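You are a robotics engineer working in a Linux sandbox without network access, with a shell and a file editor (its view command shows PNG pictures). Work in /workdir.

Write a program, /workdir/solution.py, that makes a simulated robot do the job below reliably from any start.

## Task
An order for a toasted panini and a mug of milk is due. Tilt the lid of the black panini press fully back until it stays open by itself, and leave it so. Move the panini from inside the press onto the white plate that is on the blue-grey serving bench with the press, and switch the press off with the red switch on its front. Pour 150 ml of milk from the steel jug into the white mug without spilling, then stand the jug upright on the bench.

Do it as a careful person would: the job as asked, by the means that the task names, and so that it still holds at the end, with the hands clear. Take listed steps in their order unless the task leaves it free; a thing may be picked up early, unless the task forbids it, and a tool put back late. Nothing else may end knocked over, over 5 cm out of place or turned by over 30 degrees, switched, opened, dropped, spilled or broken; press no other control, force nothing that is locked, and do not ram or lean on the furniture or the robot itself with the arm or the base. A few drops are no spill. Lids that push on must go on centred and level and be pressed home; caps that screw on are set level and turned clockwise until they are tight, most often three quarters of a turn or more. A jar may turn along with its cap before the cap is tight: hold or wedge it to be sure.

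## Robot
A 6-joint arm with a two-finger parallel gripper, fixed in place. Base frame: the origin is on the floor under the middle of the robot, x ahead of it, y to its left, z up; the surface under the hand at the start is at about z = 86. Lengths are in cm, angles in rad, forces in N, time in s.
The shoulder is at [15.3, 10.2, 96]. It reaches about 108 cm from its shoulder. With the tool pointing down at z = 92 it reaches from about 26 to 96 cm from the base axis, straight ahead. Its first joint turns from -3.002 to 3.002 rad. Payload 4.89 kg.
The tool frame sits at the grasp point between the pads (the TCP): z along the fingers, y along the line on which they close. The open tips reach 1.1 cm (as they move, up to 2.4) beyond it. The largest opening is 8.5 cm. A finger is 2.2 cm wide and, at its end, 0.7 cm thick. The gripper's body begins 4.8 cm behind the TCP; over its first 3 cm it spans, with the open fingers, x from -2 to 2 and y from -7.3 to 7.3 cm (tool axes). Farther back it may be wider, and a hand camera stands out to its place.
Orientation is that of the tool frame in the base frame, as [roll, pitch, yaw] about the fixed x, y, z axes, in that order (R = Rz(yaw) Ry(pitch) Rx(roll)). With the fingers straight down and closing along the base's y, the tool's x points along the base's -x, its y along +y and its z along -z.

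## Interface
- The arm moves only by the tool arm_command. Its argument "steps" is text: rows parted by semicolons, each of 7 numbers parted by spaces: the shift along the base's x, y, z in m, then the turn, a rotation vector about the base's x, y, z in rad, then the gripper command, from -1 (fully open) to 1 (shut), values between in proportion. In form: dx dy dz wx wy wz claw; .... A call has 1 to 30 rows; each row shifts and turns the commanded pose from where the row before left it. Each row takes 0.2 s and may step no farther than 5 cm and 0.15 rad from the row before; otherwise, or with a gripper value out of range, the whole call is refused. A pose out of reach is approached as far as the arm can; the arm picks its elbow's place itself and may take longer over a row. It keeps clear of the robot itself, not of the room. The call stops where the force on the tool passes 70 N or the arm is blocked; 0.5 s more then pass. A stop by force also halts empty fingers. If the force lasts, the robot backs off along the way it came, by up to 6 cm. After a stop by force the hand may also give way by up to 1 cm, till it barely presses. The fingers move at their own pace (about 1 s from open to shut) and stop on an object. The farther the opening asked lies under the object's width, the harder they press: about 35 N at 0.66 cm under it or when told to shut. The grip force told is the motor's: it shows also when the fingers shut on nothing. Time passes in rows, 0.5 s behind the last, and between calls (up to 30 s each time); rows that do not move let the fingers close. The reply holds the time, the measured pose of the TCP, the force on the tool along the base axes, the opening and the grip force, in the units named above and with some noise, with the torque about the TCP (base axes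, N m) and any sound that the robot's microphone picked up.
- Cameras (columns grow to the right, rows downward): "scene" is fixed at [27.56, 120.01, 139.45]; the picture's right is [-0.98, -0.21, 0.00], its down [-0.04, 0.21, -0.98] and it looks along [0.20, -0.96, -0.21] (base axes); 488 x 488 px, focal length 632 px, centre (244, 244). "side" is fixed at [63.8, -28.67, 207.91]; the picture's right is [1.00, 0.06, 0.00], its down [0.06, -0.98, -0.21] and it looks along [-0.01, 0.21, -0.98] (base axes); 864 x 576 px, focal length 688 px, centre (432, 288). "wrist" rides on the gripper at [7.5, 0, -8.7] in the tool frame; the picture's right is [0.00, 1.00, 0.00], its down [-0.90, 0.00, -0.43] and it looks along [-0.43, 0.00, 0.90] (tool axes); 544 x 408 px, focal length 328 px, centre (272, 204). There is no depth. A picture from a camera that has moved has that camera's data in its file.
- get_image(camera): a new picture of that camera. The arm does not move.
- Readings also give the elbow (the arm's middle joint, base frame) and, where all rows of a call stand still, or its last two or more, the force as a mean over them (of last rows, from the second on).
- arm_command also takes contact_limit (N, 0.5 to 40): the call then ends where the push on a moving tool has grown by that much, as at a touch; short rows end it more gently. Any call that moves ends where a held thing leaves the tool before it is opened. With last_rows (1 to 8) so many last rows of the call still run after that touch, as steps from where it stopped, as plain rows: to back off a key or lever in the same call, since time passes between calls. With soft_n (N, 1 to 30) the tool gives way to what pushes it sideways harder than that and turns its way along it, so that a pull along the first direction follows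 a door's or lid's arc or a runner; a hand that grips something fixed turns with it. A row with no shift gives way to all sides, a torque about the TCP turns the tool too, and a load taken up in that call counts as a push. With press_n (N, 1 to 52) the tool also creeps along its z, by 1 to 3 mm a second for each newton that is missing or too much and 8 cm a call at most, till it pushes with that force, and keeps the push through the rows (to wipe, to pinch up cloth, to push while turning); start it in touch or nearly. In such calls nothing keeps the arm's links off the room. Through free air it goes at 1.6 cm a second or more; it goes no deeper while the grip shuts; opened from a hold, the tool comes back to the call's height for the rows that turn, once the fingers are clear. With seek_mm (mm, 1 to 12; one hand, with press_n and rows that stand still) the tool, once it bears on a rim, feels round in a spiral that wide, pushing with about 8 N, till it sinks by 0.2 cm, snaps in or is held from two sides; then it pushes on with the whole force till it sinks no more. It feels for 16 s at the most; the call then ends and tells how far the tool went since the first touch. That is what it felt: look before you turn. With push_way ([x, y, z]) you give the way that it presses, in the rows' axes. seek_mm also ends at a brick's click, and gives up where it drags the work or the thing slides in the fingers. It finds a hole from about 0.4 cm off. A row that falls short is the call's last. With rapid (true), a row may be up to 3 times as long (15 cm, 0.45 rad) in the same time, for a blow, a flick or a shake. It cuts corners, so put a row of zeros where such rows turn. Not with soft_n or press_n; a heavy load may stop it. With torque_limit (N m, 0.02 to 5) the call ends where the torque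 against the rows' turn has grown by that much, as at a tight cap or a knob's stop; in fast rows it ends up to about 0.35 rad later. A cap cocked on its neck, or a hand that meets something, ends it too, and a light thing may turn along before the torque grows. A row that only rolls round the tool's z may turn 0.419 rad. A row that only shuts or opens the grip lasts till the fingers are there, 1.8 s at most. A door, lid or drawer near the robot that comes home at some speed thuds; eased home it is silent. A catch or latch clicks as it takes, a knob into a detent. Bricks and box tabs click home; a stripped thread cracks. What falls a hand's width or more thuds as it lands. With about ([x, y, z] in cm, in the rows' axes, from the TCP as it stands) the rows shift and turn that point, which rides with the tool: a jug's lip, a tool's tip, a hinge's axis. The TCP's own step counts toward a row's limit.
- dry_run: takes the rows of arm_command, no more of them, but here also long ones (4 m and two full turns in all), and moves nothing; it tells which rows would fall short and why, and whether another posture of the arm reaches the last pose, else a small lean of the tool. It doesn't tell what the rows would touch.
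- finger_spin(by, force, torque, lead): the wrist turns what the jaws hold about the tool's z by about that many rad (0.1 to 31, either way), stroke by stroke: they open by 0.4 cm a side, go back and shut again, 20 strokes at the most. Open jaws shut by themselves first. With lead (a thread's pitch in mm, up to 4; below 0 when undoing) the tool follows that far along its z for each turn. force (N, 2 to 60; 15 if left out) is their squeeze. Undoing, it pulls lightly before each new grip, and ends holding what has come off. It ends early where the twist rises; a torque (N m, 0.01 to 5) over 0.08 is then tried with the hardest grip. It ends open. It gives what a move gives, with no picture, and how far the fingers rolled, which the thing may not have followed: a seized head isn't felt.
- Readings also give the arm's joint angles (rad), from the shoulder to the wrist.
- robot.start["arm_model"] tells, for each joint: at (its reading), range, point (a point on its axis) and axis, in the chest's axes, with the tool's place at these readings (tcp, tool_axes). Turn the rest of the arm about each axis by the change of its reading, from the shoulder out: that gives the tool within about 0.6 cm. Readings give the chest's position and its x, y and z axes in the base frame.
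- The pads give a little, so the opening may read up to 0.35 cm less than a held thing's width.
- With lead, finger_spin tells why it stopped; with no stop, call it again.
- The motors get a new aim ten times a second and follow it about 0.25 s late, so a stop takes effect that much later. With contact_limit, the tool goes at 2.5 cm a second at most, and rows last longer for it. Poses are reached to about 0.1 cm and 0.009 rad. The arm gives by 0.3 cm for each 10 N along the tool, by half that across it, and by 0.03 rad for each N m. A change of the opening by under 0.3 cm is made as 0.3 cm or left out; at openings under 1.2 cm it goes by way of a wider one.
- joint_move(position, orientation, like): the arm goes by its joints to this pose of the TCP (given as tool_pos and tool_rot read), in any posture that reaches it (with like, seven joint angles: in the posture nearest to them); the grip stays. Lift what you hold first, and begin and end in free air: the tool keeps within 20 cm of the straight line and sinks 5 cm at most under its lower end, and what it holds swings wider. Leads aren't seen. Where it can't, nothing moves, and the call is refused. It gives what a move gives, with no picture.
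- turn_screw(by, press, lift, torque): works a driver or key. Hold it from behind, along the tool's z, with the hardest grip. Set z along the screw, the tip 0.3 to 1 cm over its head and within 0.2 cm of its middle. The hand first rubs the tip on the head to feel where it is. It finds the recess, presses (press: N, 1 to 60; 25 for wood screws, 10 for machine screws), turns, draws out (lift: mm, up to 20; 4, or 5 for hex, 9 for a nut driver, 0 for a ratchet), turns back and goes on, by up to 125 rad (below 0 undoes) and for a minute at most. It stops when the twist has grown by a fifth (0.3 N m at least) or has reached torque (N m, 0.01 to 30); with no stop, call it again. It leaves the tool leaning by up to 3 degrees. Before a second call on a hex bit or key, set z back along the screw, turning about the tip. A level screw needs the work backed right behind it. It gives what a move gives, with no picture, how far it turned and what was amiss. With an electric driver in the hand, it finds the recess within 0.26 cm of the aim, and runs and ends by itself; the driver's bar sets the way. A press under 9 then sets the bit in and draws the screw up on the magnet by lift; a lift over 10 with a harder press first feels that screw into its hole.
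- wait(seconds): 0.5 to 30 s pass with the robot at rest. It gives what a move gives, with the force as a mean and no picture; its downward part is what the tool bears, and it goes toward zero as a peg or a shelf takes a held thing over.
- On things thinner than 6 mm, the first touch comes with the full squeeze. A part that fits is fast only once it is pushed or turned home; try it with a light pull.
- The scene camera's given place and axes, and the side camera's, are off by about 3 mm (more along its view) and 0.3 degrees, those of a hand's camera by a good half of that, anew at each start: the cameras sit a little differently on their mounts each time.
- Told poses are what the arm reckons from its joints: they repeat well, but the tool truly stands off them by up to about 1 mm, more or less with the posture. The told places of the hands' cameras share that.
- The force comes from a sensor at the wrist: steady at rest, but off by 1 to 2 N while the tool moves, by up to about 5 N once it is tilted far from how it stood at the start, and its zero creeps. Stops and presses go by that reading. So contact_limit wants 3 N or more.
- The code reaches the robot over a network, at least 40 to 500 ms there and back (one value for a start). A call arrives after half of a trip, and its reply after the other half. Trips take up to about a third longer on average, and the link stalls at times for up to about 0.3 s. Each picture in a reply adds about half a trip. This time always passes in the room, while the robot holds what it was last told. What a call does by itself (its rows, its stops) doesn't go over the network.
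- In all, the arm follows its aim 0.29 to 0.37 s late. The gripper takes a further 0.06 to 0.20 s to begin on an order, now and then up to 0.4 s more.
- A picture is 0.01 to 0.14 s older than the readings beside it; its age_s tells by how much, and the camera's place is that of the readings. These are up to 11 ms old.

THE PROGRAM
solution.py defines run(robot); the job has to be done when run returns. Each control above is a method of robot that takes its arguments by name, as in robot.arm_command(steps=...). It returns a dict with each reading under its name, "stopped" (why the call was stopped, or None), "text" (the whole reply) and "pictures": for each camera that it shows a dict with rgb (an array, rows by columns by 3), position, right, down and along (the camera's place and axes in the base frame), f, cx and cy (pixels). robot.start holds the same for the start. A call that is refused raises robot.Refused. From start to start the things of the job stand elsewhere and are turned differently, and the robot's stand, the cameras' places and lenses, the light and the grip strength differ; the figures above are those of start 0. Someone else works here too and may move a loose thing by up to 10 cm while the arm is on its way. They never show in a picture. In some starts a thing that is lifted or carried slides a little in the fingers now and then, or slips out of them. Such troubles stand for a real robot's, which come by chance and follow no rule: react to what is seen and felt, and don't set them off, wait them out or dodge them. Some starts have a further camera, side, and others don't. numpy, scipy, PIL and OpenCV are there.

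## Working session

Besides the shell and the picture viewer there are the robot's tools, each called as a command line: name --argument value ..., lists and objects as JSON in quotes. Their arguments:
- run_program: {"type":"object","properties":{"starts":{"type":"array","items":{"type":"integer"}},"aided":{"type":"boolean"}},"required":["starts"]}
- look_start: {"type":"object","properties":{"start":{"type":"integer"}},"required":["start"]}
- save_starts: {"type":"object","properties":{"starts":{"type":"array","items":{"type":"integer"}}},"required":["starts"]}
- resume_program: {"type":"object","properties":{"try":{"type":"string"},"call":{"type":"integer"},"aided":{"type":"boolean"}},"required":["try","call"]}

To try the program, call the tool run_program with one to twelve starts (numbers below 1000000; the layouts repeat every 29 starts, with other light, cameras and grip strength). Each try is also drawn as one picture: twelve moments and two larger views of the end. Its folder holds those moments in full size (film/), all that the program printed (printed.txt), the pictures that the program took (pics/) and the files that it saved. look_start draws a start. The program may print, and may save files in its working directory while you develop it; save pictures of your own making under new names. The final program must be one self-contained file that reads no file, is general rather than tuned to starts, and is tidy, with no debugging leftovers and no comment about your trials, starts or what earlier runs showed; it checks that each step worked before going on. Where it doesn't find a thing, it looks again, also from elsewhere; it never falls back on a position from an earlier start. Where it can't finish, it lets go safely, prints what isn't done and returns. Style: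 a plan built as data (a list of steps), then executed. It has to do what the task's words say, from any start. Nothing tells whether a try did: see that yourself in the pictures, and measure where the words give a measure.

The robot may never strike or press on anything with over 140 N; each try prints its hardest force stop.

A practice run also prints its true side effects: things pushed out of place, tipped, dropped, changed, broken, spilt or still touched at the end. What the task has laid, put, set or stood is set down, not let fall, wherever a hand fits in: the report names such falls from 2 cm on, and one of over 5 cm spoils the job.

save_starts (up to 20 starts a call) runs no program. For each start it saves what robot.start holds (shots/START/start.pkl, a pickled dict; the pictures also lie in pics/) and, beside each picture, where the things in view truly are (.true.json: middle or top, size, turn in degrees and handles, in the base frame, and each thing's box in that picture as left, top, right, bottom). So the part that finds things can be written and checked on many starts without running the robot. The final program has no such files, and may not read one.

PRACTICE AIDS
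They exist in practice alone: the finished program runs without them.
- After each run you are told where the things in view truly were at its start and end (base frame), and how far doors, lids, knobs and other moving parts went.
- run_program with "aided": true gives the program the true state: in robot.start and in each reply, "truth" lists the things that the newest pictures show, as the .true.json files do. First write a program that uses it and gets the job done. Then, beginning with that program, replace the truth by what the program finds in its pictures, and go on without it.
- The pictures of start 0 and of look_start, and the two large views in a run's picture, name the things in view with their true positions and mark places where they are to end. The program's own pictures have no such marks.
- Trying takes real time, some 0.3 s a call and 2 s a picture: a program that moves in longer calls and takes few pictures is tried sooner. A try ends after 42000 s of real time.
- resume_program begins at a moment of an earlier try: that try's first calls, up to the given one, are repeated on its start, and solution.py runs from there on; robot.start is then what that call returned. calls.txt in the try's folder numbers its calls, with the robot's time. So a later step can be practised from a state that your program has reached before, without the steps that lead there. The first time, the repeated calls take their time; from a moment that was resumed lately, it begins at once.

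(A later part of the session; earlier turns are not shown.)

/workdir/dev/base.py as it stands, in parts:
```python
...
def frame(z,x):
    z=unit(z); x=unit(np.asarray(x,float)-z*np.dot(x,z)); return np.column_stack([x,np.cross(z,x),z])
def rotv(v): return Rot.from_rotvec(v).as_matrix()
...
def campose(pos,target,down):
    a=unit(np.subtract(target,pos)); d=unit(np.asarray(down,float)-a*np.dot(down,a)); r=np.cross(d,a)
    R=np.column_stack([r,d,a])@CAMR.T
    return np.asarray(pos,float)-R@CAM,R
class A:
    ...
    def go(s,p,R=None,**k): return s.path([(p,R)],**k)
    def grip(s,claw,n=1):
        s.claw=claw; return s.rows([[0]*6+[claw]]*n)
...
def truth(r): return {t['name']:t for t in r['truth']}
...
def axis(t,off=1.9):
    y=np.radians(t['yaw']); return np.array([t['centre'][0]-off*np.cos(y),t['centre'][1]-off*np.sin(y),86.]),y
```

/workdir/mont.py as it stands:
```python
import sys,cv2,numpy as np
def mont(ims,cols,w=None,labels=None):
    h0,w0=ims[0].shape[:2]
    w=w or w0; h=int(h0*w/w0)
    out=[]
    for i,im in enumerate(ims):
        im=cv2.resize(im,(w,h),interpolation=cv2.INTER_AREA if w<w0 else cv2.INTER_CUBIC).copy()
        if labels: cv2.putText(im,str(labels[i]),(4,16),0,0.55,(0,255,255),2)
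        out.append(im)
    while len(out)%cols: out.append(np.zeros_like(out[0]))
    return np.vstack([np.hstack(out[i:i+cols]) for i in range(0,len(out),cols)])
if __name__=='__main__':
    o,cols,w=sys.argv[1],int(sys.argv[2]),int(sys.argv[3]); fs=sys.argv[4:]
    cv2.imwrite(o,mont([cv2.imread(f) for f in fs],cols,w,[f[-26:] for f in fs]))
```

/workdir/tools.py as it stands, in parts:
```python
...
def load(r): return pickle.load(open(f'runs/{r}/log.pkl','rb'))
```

View /workdir/view/a.png

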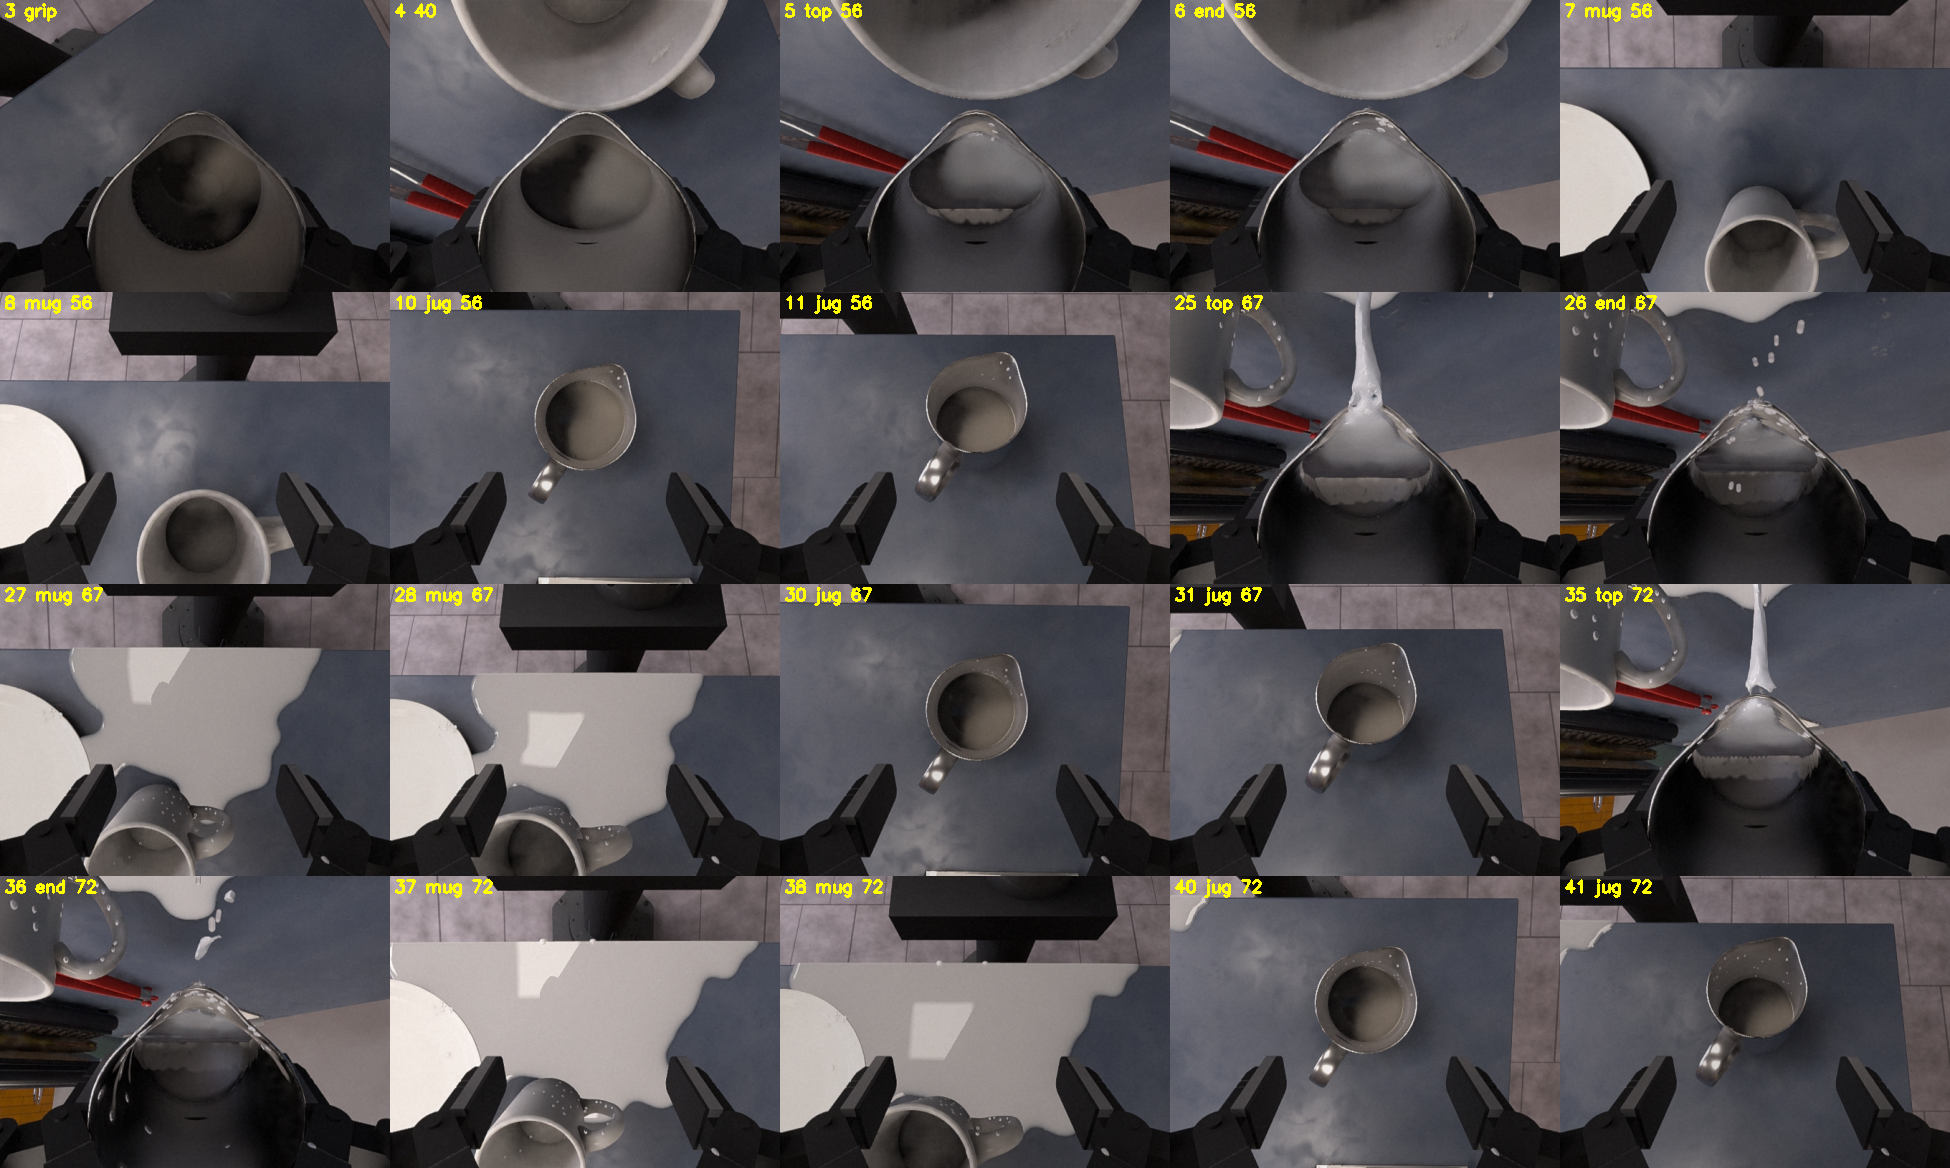

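```bash
cd /workdir; ls; ls dev runs; cat dev/base.py; cat dev/e10.py; cat tools.py; cat showlog.py; nproc; free -g
```

```text
dev
mont.py
pics
runs
shots
showlog.py
solution.py
start0
summ.py
tools.py
view
dev:
base.py
e1.py
e10.py
e2.py
e3.py
e4.py
e5.py
e6.py
e7.py
e8.py
e9.py
kin.py

runs:
003_start0
004_start0
005_start0
006_start1
006_start21
006_start4
007_start0
008_start0
009_start0
009_start22
010_start0
011_start0
012_start0
import numpy as np, cv2, pickle
from scipy.spatial.transform import Rotation as Rot
def rpy(R): return Rot.from_matrix(R).as_euler('xyz')
def unit(v):
    v=np.asarray(v,float); return v/np.linalg.norm(v)
def frame(z,x):
    z=unit(z); x=unit(np.asarray(x,float)-z*np.dot(x,z)); return np.column_stack([x,np.cross(z,x),z])
def rotv(v): return Rot.from_rotvec(v).as_matrix()
CAM=np.array([7.5,0,-8.7]); CAMR=np.column_stack([[0,1,0],unit([-.9026,0,-.4304]),unit([-.4304,0,.9026])])
def campose(pos,target,down):
    a=unit(np.subtract(target,pos)); d=unit(np.asarray(down,float)-a*np.dot(down,a)); r=np.cross(d,a)
    R=np.column_stack([r,d,a])@CAMR.T
    return np.asarray(pos,float)-R@CAM,R
class A:
    def __init__(s,robot):
        s.r=robot; s.last=robot.start; s.claw=-1.; s.log=[]
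    @property
    def p(s): return np.array(s.last['tool_pos'],float)
    @property
    def R(s): return Rot.from_euler('xyz',s.last['tool_rot']).as_matrix()
    def rows(s,rows,**k):
        for i in range(0,len(rows),30):
            s.last=s.r.arm_command(steps='; '.join(' '.join('%.5f'%v for v in r) for r in rows[i:i+30]),**k)
            ex={k:v for k,v in s.last.items() if k not in KNOWN}
            if 'heard' in ex: print('HEARD',ex['heard'])
            if s.last['stopped']: print('STOP',s.last['stopped'][:70]); break
        return s.last
    def path(s,poses,step=4.,turn=.12,claw=None,still=0,**k):
        if claw is not None: s.claw=claw
        p,R=s.p,s.R; rows=[]
        for q,Q in poses:
            Q=R if Q is None else Q
            d=np.asarray(q,float)-p; w=Rot.from_matrix(Q@R.T).as_rotvec()
            n=int(max(1,np.ceil(np.linalg.norm(d)/step),np.ceil(np.linalg.norm(w)/turn)))
            rows+=[[*(d/n/100),*(w/n),s.claw]]*n
            p,R=np.asarray(q,float),Q
        rows+=[[0]*6+[s.claw]]*still
        return s.rows(rows,**k)
    def go(s,p,R=None,**k): return s.path([(p,R)],**k)
    def grip(s,claw,n=1):
        s.claw=claw; return s.rows([[0]*6+[claw]]*n)
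    def pic(s,tag,cam='wrist'):
        r=s.r.get_image(camera=cam); P=r['pictures'][cam]
        s.log.append(dict(tag=tag,cam=cam,P=P,p=s.p,R=s.R,truth=r.get('truth')))
        pickle.dump(s.log,open('log.pkl','wb'))
        return P
    def show(s,tag=''):
        l=s.last; print(tag,'t',l['clock'],'p',l['tool_pos'],'rot',l['tool_rot'],'F',l['force'],'T',l['torque'],'w',l['width'],'g',l['grip_force'],'q',l['joint angles'],l['stopped'])
def truth(r): return {t['name']:t for t in r['truth']}
R0=np.array([[-1,0,0],[0,0,1],[0,1,0.]])
def ik(p,R):
    W=np.asarray(p,float)-24.2*R[:,2]-[6,0,96]; rho=np.hypot(W[0],W[1])
    if rho<13.5: return None
    q1=np.arctan2(W[1],W[0])-np.arcsin(13.4/rho); Q=rotv([0,0,-q1])@R; z=Q[:,2]
    q5=np.arccos(z[1]); a=np.arctan2(-z[0],-z[2])
    r=np.sqrt(rho**2-13.4**2)-10*np.cos(a); h=W[2]+10*np.sin(a)
    c=(r*r+h*h-42.5**2-39.2**2)/(2*42.5*39.2)
    if abs(c)>1: return None
    q3=np.arccos(c); q2=np.arctan2(r,h)-np.arctan2(39.2*np.sin(q3),42.5+39.2*c)
    M=rotv([q5,0,0])@rotv([0,-a,0])@Q@R0.T
    return np.array([q1,q2,q3,q2+q3-a,q5,np.arctan2(M[0,2],M[0,0])])
KNOWN={'stopped', 'text', 'clock', 'tool_pos', 'tool_rot', 'force', 'torque', 'width', 'grip_force', 'joint angles', 'elbow', "joints allow a turn about the tool's z of", 'chest position', 'chest axes', 'truth', 'pictures','mean force'}
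def cl(w): return float(np.clip(1-2*w/8.5,-1,1))
def axis(t,off=1.9):
    y=np.radians(t['yaw']); return np.array([t['centre'][0]-off*np.cos(y),t['centre'][1]-off*np.sin(y),86.]),y
def run(robot):
    a=A(robot); T=truth(robot.start)
    def jug():
        t=truth(a.last).get('steel milk jug'); return t and (t['centre'],t['yaw'],t['tilt'])
    def find(n):
        return axis(truth(a.last)[n])
    j,jy=axis(T['steel milk jug']); m,my=axis(T['mug'])
    b=np.radians(20); GR=frame([np.sin(b),0,-np.cos(b)],[1,0,0]); GP=np.array([0,0,7.]); LIP=np.array([4.25,0,11])
    def tool(base,az,tilt=0):
        J=rotv([0,0,az])@rotv([0,np.radians(tilt),0]); return base+J@GP,J@GR
    def pour(az,tilt,inn=1.9,h=2.2):
        J=rotv([0,0,az])@rotv([0,np.radians(tilt),0]); u=np.array([np.cos(az),np.sin(az),0])
        k=np.clip((tilt-15)/28,0,1)
        lip=m-u*(3.9+1.0-(inn+1.0)*k)+[0,0,9.5+h+(1-k)*1.]
        return lip+J@(GP-LIP),J@GR
    def F(s=1.5):
        a.last=robot.wait(seconds=s); return a.last['mean force'][2]
    def take():
        p,R=tool(j,jy+np.pi); a.go(p+[0,0,10],R,claw=-1); a.go(p+[0,0,1.5]); a.go(p-[0,0,.5],contact_limit=3,step=.25); GP[2]=a.p[2]-86; a.grip(1); print('take',GP[2],a.last['force'],a.last['width'],jug())
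    def dropweigh(tag):
        a.go(tool(j,jy+np.pi)[0]+[0,0,.35],step=.3); F(1); f0=F(); a.grip(-1); F(1); f1=F(); print('WEIGHT',tag,round(f1-f0,2),jug())
    def views(tag,c,azs):
        for off in azs:
            p,R=campose(c+off,c+[1.5,0,6],[1,0,0]); a.go(p,R); a.pic(tag)
    JV=([0,0,27],[5,0,26.5],[0,-5,26.5]); MV=([0,0,25],[6,0,24.5],[0,6,24.5])
    take(); a.go(a.p+[0,0,1],step=.5); dropweigh('full'); a.go(a.p+[0,0,10]); views('jug 0',j,JV)
    az=AZ
    for top in TOPS:
        j,jy=find('steel milk jug'); take(); a.pic('grip')
        a.go(a.p+[0,0,3],step=.6); a.go(*pour(az,0),step=2,turn=.08)
        a.path([pour(az,t) for t in range(0,41,2)]); a.pic('40'); print('40',jug())
        a.path([pour(az,t) for t in np.arange(41,top+.1,1)]); a.pic('top %d'%top)
        print('hold',top,[(F(.5),a.last['clock']) for k in range(5)],F(3),F(3),jug()); a.pic('end %d'%top)
        a.path([pour(az,t) for t in np.arange(top,-.1,-2)]+[pour(az,0)]); print('up',jug())
        p,R=tool(j,jy+np.pi); a.go(p+[0,0,3],R,step=2,turn=.08); dropweigh(top); a.go(a.p+[0,0,10])
        views('mug %d'%top,m,MV); views('jug %d'%top,j,JV)
AZ=np.radians(-135); TOPS=(56,62,67,72,77)
import numpy as np,cv2,pickle
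def proj(P,X):
    d=np.asarray(X,float)-P['position']; z=d@P['along']
    return np.stack([P['cx']+P['f']*(d@P['right'])/z,P['cy']+P['f']*(d@P['down'])/z],-1)
def ray(P,u,v): return P['along']+P['right']*(u-P['cx'])/P['f']+P['down']*(v-P['cy'])/P['f']
def onz(P,u,v,z):
    r=ray(P,u,v); return P['position']+r*(z-P['position'][2])/r[2]
def plane(P,o,ex,ey,xr,yr,s=40,grid=True,gain=1):
    xs=np.arange(xr[0],xr[1],1/s); ys=np.arange(yr[1],yr[0],-1/s)
    X=np.asarray(o,float)+xs[None,:,None]*np.asarray(ex,float)+ys[:,None,None]*np.asarray(ey,float)
    uv=proj(P,X).astype(np.float32)-.5
    im=cv2.remap(P['rgb'][...,::-1].copy(),uv[...,0],uv[...,1],cv2.INTER_CUBIC)
    im=np.clip(im*float(gain),0,255).astype(np.uint8)
    if grid:
        for x in range(int(np.ceil(xr[0])),int(xr[1])+1):
            for y in range(int(np.ceil(yr[0])),int(yr[1])+1):
                cv2.circle(im,(int((x-xr[0])*s),int((yr[1]-y)*s)),2 if x==0 or y==0 else 1,(0,255,0) if x%5 and y%5 else (0,0,255),-1)
    return im
def load(r): return pickle.load(open(f'runs/{r}/log.pkl','rb'))
import sys,pickle,cv2
from mont import mont
L=pickle.load(open(sys.argv[1]+'/log.pkl','rb'))
idx=eval(sys.argv[2]) if len(sys.argv)>2 else range(len(L))
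cols=int(sys.argv[3]) if len(sys.argv)>3 else 3
w=int(sys.argv[4]) if len(sys.argv)>4 else 544
cv2.imwrite('view/a.png',mont([L[i]['P']['rgb'][...,::-1] for i in idx],cols,w,[f"{i} {L[i]['tag']}" for i in idx]))
2
               total        used        free      shared  buff/cache   available
Mem:               3           0           3           0           0           3
Swap:              0           0           0
```

```bash
cd /workdir; ls runs/012_start0 runs/012_start0/film; head -c 6000 runs/012_start0/printed.txt; head -60 runs/012_start0/calls.txt | cut -c1-200
```

```text
runs/012_start0:
calls.txt
film
film.png
log.pkl
pics
printed.txt
solution.py

runs/012_start0/film:
00_0s.png
01_26s.png
02_44s.png
03_74s.png
04_98s.png
05_118s.png
06_158s.png
07_187s.png
08_241s.png
09_302s.png
10_356s.png
11_426s.png
take 6.829999999999998 [3.3, -0.4, 8.8] 7.75 ([41.7, 26.4, 91.5], -33.0, 0)
WEIGHT full 3.97 ([41.6, 26.5, 91.5], -33.0, 0)
take 6.739999999999995 [-1.0, -2.6, 15.9] 7.75 ([41.6, 26.6, 91.5], -33.0, 0)
40 ([41.5, -0.4, 97.1], 46.0, 39)
hold 56 [(-4.09, 55.0), (-4.11, 56.1), (-4.11, 57.4), (-4.11, 58.6), (-4.1, 59.8)] -4.06 -4.05 ([41.3, -0.8, 99.3], 46.0, 56)
up ([41.7, -0.3, 92.8], 45.0, 0)
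WEIGHT 56 0.61 ([41.5, 26.6, 91.5], -32.0, 0)
take 6.790000000000006 [3.7, -0.9, 7.1] 7.75 ([41.4, 26.7, 91.5], -32.0, 0)
40 ([41.6, -0.5, 97.0], 45.0, 40)
hold 62 [(-3.42, 130.2), (-3.35, 131.4), (-3.29, 132.6), (-3.26, 133.8), (-3.25, 135.0)] -3.23 -3.22 ([41.0, -1.0, 100.1], 45.0, 62)
up ([41.7, -0.4, 92.8], 45.0, 0)
WEIGHT 62 1.47 ([41.3, 26.7, 91.5], -32.0, 0)
take 6.719999999999999 [4.4, -0.3, 9.9] 7.75 ([41.3, 26.8, 91.5], -32.0, 0)
40 ([41.6, -0.5, 97.0], 45.0, 39)
hold 67 [(-3.44, 208.7), (-3.36, 209.9), (-3.34, 211.1), (-3.29, 212.3), (-3.26, 213.5)] -3.22 -3.17 ([40.9, -1.1, 100.8], 44.0, 67)
up ([41.7, -0.4, 92.7], 45.0, 0)
WEIGHT 67 -1.04 ([41.1, 26.8, 91.5], -32.0, 0)
take 6.760000000000005 [3.2, -2.5, 9.3] 7.75 ([41.1, 26.9, 91.5], -32.0, 0)
40 ([41.5, -0.5, 97.1], 45.0, 40)
hold 72 [(-3.15, 289.4), (-3.12, 290.7), (-3.09, 291.9), (-3.09, 293.1), (-3.07, 294.3)] -3.08 -3.07 ([40.7, -1.4, 101.5], 45.0, 72)
up ([41.7, -0.3, 92.8], 45.0, 0)
WEIGHT 72 -0.05 ([41.0, 26.9, 91.5], -32.0, 0)
take 6.829999999999998 [-0.3, -1.5, 10.5] 7.75 ([40.9, 27.0, 91.5], -32.0, 0)
40 ([41.5, -0.6, 97.2], 46.0, 40)
hold 77 [(-3.06, 372.3), (-3.02, 373.6), (-3.01, 374.7), (-2.98, 375.9), (-3.01, 377.1)] -3.0 -2.93 ([40.3, -1.7, 102.1], 46.0, 77)
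up ([41.7, -0.4, 92.8], 45.0, 0)
WEIGHT 77 1.04 ([40.9, 27.0, 91.5], -32.0, 0)
1 3.5 s arm_command
2 5.0 s arm_command
3 7.7 s arm_command
4 10.0 s arm_command
5 11.2 s arm_command
6 12.4 s arm_command
7 14.1 s wait
8 16.3 s wait
9 18.4 s arm_command
10 20.1 s wait
11 22.3 s wait
12 23.7 s arm_command
13 25.6 s arm_command
14 25.8 s get_image
15 27.2 s arm_command
16 27.4 s get_image
17 28.9 s arm_command
18 29.1 s get_image
19 31.2 s arm_command
20 32.7 s arm_command
21 35.3 s arm_command
22 37.4 s arm_command
23 37.5 s get_image
24 39.4 s arm_command
25 43.8 s arm_command
26 48.9 s arm_command
27 49.3 s get_image
28 53.4 s arm_command
29 53.6 s get_image
30 55.0 s wait
31 56.1 s wait
32 57.4 s wait
33 58.6 s wait
34 59.8 s wait
35 63.5 s wait
36 67.2 s wait
37 67.4 s get_image
38 74.3 s arm_command
39 78.5 s arm_command
40 81.1 s arm_command
41 82.8 s wait
42 85.0 s wait
43 86.3 s arm_command
44 88.0 s wait
45 90.2 s wait
46 91.6 s arm_command
47 94.2 s arm_command
48 94.5 s get_image
49 96.0 s arm_command
50 96.2 s get_image
51 97.9 s arm_command
52 98.1 s get_image
53 100.8 s arm_command
54 101.0 s get_image
55 102.3 s arm_command
56 102.5 s get_image
57 104.2 s arm_command
58 104.3 s get_image
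59 106.5 s arm_command
60 107.9 s arm_command
```

View /workdir/runs/012_start0/film.png

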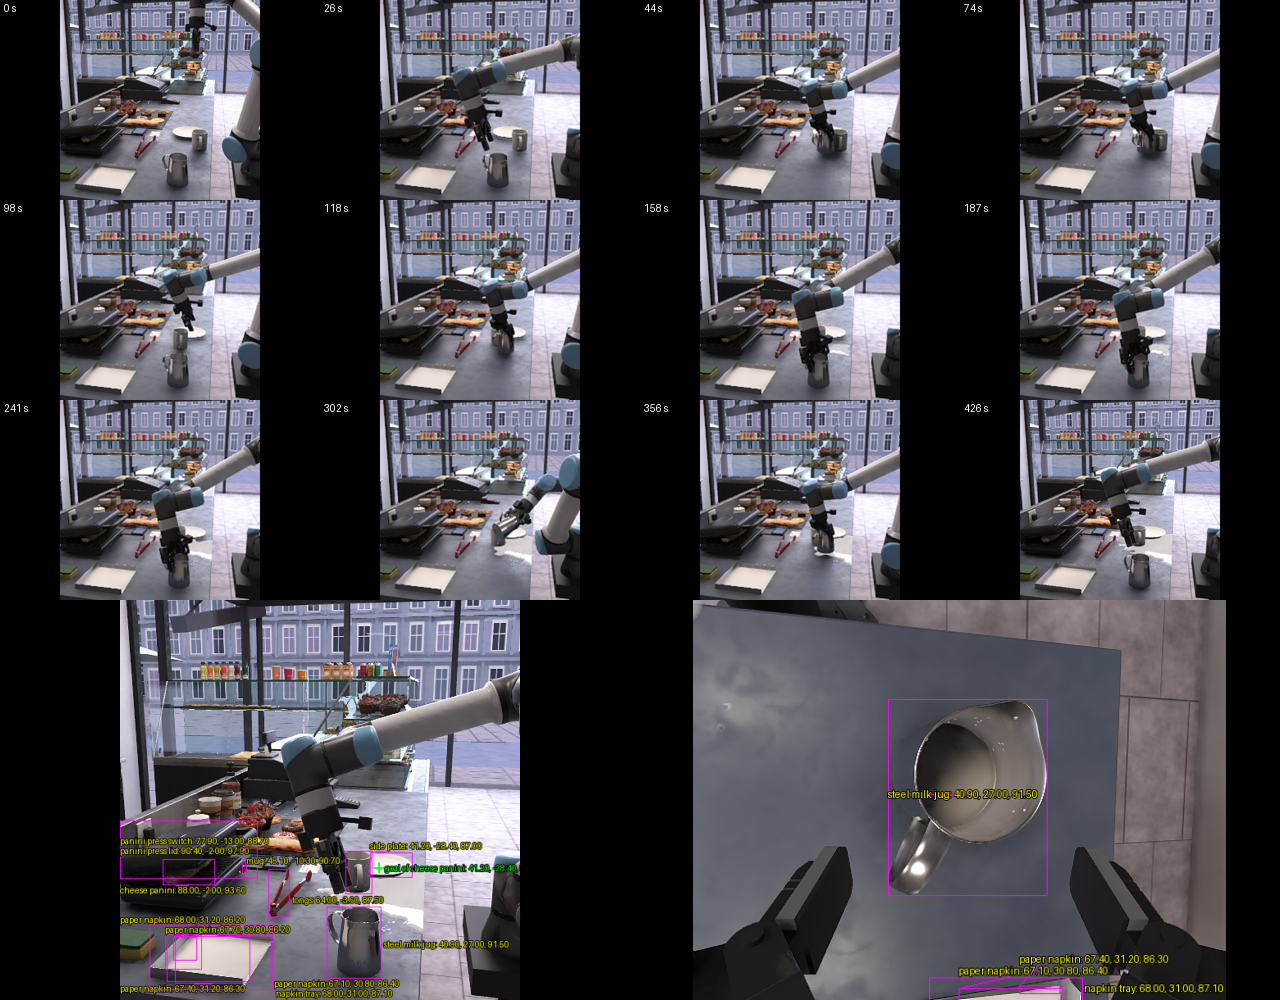

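```bash
cd /workdir; python3 -c "
from tools import *
L=load('012_start0')
for i,l in enumerate(L):
    t={x['name']:x for x in l['truth'] or []}
    m=t.get('mug')
    print(i,l['tag'],np.round(l['p'],1),m and (m['centre'],m['yaw']))
"; cat mont.py
```

```text
0 jug 0 [ 44.   27.3 102.1] ([33.7, -6.2, 90.7], 98.0)
1 jug 0 [ 46.2  27.4 101. ] ([33.7, -6.2, 90.7], 98.0)
2 jug 0 [ 43.8  24.8 102. ] ([33.7, -6.2, 90.7], 98.0)
3 grip [40.1 27.5 93.2] ([33.7, -6.2, 90.7], 98.0)
4 40 [39.8 -2.2 97.3] ([33.7, -6.2, 90.7], 98.0)
5 top 56 [39.6 -2.5 98.8] ([33.6, -6.3, 90.7], 98.0)
6 end 56 [39.6 -2.5 98.8] ([33.6, -6.3, 90.7], 98.0)
7 mug 56 [ 37.8  -8.  100.1] ([43.5, -5.9, 90.7], 101.0)
8 mug 56 [40.4 -8.1 99. ] ([43.5, -5.9, 90.7], 101.0)
9 mug 56 [ 37.8  -5.5 100.2] ([43.5, -5.9, 90.7], 101.0)
10 jug 56 [ 43.8  27.6 102.2] ([43.5, -5.9, 90.7], 101.0)
11 jug 56 [ 46.2  27.5 101.1] ([43.5, -5.9, 90.7], 101.0)
12 jug 56 [ 43.8  25.1 101.9] ([43.5, -5.9, 90.7], 101.0)
13 grip [40.  27.6 93.2] ([43.5, -5.9, 90.7], 101.0)
14 40 [39.9 -2.3 97.2] ([45.1, -10.3, 90.7], 106.0)
15 top 62 [39.4 -2.6 99.4] ([45.1, -10.3, 90.7], 106.0)
16 end 62 [39.4 -2.6 99.4] ([45.1, -10.3, 90.7], 106.0)
17 mug 62 [ 37.9  -8.1 100.2] ([45.1, -10.3, 90.7], 106.0)
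18 mug 62 [40.3 -8.1 99. ] ([45.1, -10.3, 90.7], 106.0)
19 mug 62 [ 37.8  -5.5 100.3] ([45.1, -10.3, 90.7], 106.0)
20 jug 62 [ 43.7  27.7 102.2] ([45.1, -10.3, 90.7], 106.0)
21 jug 62 [ 46.   27.6 101. ] ([45.1, -10.3, 90.7], 106.0)
22 jug 62 [ 43.7  25.2 102. ] ([45.1, -10.3, 90.7], 106.0)
23 grip [39.8 27.7 93.2] ([45.1, -10.3, 90.7], 106.0)
24 40 [39.9 -2.2 97.3] ([45.1, -10.3, 90.7], 106.0)
25 top 67 [39.3 -2.7 99.9] ([45.1, -10.3, 90.7], 106.0)
26 end 67 [39.3 -2.7 99.9] ([45.1, -10.3, 90.7], 106.0)
27 mug 67 [ 37.8  -8.1 100.2] ([45.1, -10.3, 90.7], 106.0)
28 mug 67 [40.4 -8.1 98.9] ([45.1, -10.3, 90.7], 106.0)
29 mug 67 [ 37.7  -5.4 100.3] ([45.1, -10.3, 90.7], 106.0)
30 jug 67 [ 43.6  27.7 102.1] ([45.1, -10.3, 90.7], 106.0)
31 jug 67 [ 45.8  27.7 101.1] ([45.1, -10.3, 90.7], 106.0)
32 jug 67 [ 43.5  25.3 102. ] ([45.1, -10.3, 90.7], 106.0)
33 grip [39.6 27.8 93.2] ([45.1, -10.3, 90.7], 106.0)
34 40 [39.8 -2.2 97.3] ([45.1, -10.3, 90.7], 106.0)
35 top 72 [ 39.2  -2.9 100.4] ([45.1, -10.3, 90.7], 106.0)
36 end 72 [ 39.2  -2.9 100.4] ([45.1, -10.3, 90.7], 106.0)
37 mug 72 [ 37.8  -8.  100.3] ([45.1, -10.3, 90.7], 106.0)
38 mug 72 [40.4 -8.2 99. ] ([45.1, -10.3, 90.7], 106.0)
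39 mug 72 [ 37.8  -5.4 100.2] ([45.1, -10.3, 90.7], 106.0)
40 jug 72 [ 43.3  27.8 102.1] ([45.1, -10.3, 90.7], 106.0)
41 jug 72 [ 45.6  27.8 101.2] ([45.1, -10.3, 90.7], 106.0)
42 jug 72 [ 43.4  25.4 101.9] ([45.1, -10.3, 90.7], 106.0)
43 grip [39.5 27.9 93.2] ([45.1, -10.3, 90.7], 106.0)
44 40 [39.8 -2.3 97.4] ([45.1, -10.3, 90.7], 106.0)
45 top 77 [ 38.9  -3.1 100.8] ([45.1, -10.3, 90.7], 106.0)
46 end 77 [ 38.9  -3.1 100.8] ([45.1, -10.3, 90.7], 106.0)
47 mug 77 [ 37.8  -8.1 100.2] ([45.1, -10.3, 90.7], 106.0)
48 mug 77 [40.4 -8.1 99. ] ([45.1, -10.3, 90.7], 106.0)
49 mug 77 [ 37.9  -5.5 100.2] ([45.1, -10.3, 90.7], 106.0)
50 jug 77 [ 43.1  27.9 102.2] ([45.1, -10.3, 90.7], 106.0)
51 jug 77 [ 45.5  27.9 101.1] ([45.1, -10.3, 90.7], 106.0)
52 jug 77 [ 43.2  25.5 101.9] ([45.1, -10.3, 90.7], 106.0)
import sys,cv2,numpy as np
def mont(ims,cols,w=None,labels=None):
    h0,w0=ims[0].shape[:2]
    w=w or w0; h=int(h0*w/w0)
    out=[]
    for i,im in enumerate(ims):
        im=cv2.resize(im,(w,h),interpolation=cv2.INTER_AREA if w<w0 else cv2.INTER_CUBIC).copy()
        if labels: cv2.putText(im,str(labels[i]),(4,16),0,0.55,(0,255,255),2)
        out.append(im)
    while len(out)%cols: out.append(np.zeros_like(out[0]))
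    return np.vstack([np.hstack(out[i:i+cols]) for i in range(0,len(out),cols)])
if __name__=='__main__':
    o,cols,w=sys.argv[1],int(sys.argv[2]),int(sys.argv[3]); fs=sys.argv[4:]
    cv2.imwrite(o,mont([cv2.imread(f) for f in fs],cols,w,[f[-26:] for f in fs]))
```

```bash
cd /workdir; cat > dev/e11.py <<'E'
def run(robot):
    a=A(robot); a.claw=1.
    def mug(tag):
        t=truth(a.last).get('mug'); print(tag,a.last['clock'],a.last['tool_pos'],a.last['force'],t and (t['centre'],t['yaw']))
    m=np.array([33.96,-8.08,86.]); j,jy=axis(dict(centre=[41.7,26.4],yaw=-33.))
    b=np.radians(20); GR=frame([np.sin(b),0,-np.cos(b)],[1,0,0]); GP=np.array([0,0,6.74])
    mug('begin')
    J=rotv([0,0,jy+np.pi]); p,R=j+J@GP,J@GR
    a.go(p+[0,0,3],R,step=2,turn=.08); mug('back')
    a.go(p+[0,0,.35],step=.3); mug('down'); a.grip(-1); mug('open'); a.go(a.p+[0,0,10]); mug('up')
    p,R=campose(m+[0,0,25],m+[1.5,0,6],[1,0,0]); p0,R0_=a.p,a.R
    w=Rot.from_matrix(R@R0_.T).as_rotvec()
    for k in range(1,7):
        a.go(p0+(p-p0)*k/6,rotv(w*k/6)@R0_); mug('way %d'%k)
E
cat dev/base.py dev/e11.py > solution.py
python3 showlog.py runs/009_start0 'range(len(L))' 4 400; python3 - <<'E'
from tools import *
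for r in ['003_start0','004_start0','005_start0','007_start0','008_start0','009_start0','009_start22','010_start0']:
    print(r,[l['tag'] for l in load(r)])
E
```

```text
003_start0 ['jug', 'jug', 'jug', 'jug', 'jug', 'jug', 'mug', 'mug', 'mug', 'mug', 'mug', 'mug']
004_start0 ['press', 'press', 'press', 'press', 'press', 'jug', 'jug', 'jug']
005_start0 ['side', 'pre', 'pre', 'in', 'in', '75', '75', '80', '85', '90', '95', '100', '102', 'rel', 'out', 'panini']
007_start0 ['over', 'down', 'grip', 'lift', 'plate', 'placed', 'after', 'sw', 'sw', 'sw', 'sw']
008_start0 ['pre', 'at', 'grip', 'lift', '0', '40', 'hold 52', 'hold 56', 'hold 60', 'hold 64', 'hold 68', 'hold 72', 'e', '0', 'end', 'mug', 'mug', 'mug']
009_start0 ['grip', 'lift', 'bounce', 'grip', 'lift', 'bounce', 'grip', 'lift', 'bounce', 'grip', 'lift', 'bounce', 'grip', 'lift', 'bounce', 'grip', 'lift', 'bounce']
009_start22 ['grip', 'lift', 'bounce', 'grip', 'lift', 'bounce', 'grip', 'lift', 'bounce', 'grip', 'lift', 'bounce', 'grip', 'lift', 'bounce', 'grip', 'lift', 'bounce']
010_start0 ['grip', '44', '44', 'grip', '44', '44', 'grip', '44', '44', 'grip', '44', '44']
```

resume_program --try "012_start0" --call 38 --aided true

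```text
start 0: the program ran to its end; ended at 91 s after 10 calls; force stops 0; side effects: none; picture: runs/013_start0/film.png
truly, at the start (base frame, cm): panini press lid middle [90.4, -2.0, 97.9], turned to 11.5 degrees (shut 0.0, open 100.0); cheese panini middle [88.0, -2.0, 93.6], turned 0.0 degrees; side plate middle [41.2, -28.4, 87.0], turned 139.0 degrees; panini press switch middle [77.9, -13.0, 88.7], turned to 7.0 degrees (shut -7.0, open 7.0); steel milk jug middle [41.7, 26.3, 91.5], turned -33.0 degrees; mug middle [33.7, -6.2, 90.7], turned 98.0 degrees; serving bench top [70.0, -53.3, 86.0], turned -90.0 degrees
truly, at the end (base frame, cm): panini press lid middle [90.4, -2.0, 97.9], turned to 11.5 degrees (shut 0.0, open 100.0); cheese panini middle [88.0, -2.0, 93.6], turned 0.0 degrees; side plate middle [41.2, -28.4, 87.0], turned 139.0 degrees; panini press switch middle [77.9, -13.0, 88.7], turned to 7.0 degrees (shut -7.0, open 7.0); steel milk jug middle [41.7, 26.5, 91.5], turned -32.0 degrees; mug middle [43.5, -5.8, 90.7], turned 97.0 degrees; tongs middle [64.0, -3.6, 87.5], turned -90.0 degrees; loyalty card middle [61.5, -25.5, 86.0], turned -87.0 degrees; ink pad middle [75.0, -25.5, 86.8], turned -90.0 degrees
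truly, parts that move: panini press lid turns from 0 (shut) to 100 (open) degrees: 11.5 at the start, 11.5 to 11.5 on the way, 11.5 at the end; panini press switch turns from -7 (shut) to 7 (open) degrees: 7 at the start, 7 to 7 on the way, 7 at the end
begin 74.3 [40.44, -1.55, 94.49] [0.6, -0.6, -3.8] ([33.5, -6.3, 90.7], 98.0)
back 78.5 [40.06, 27.53, 95.61] [1.3, -1.2, -3.8] ([33.5, -6.3, 90.7], 98.0)
down 81.1 [40.21, 27.39, 93.19] [0.4, -0.1, -0.5] ([33.5, -6.3, 90.7], 98.0)
open 82.4 [40.23, 27.42, 93.09] [0.9, -0.6, 0.6] ([33.5, -6.3, 90.7], 98.0)
up 83.8 [40.21, 27.39, 103.2] [0.9, -1.1, -0.7] ([33.5, -6.3, 90.7], 98.0)
way 1 85.0 [39.78, 21.51, 102.6] [1.4, -0.1, 0.3] ([33.5, -6.3, 90.7], 98.0)
way 2 86.3 [39.42, 15.52, 102.18] [1.0, -0.5, 0.0] ([33.5, -6.3, 90.7], 98.0)
way 3 87.5 [38.99, 9.72, 101.73] [1.3, -0.8, -0.3] ([33.5, -6.3, 90.7], 98.0)
way 4 88.7 [38.63, 3.67, 101.24] [0.9, -0.7, 0.2] ([33.5, -6.3, 90.7], 98.0)
way 5 89.9 [38.26, -2.14, 100.65] [1.7, -1.1, -0.4] ([39.5, -6.0, 90.8], 97.0)
way 6 91.2 [37.85, -8.04, 100.2] [1.3, -0.5, -0.5] ([43.5, -5.8, 90.7], 97.0)
```

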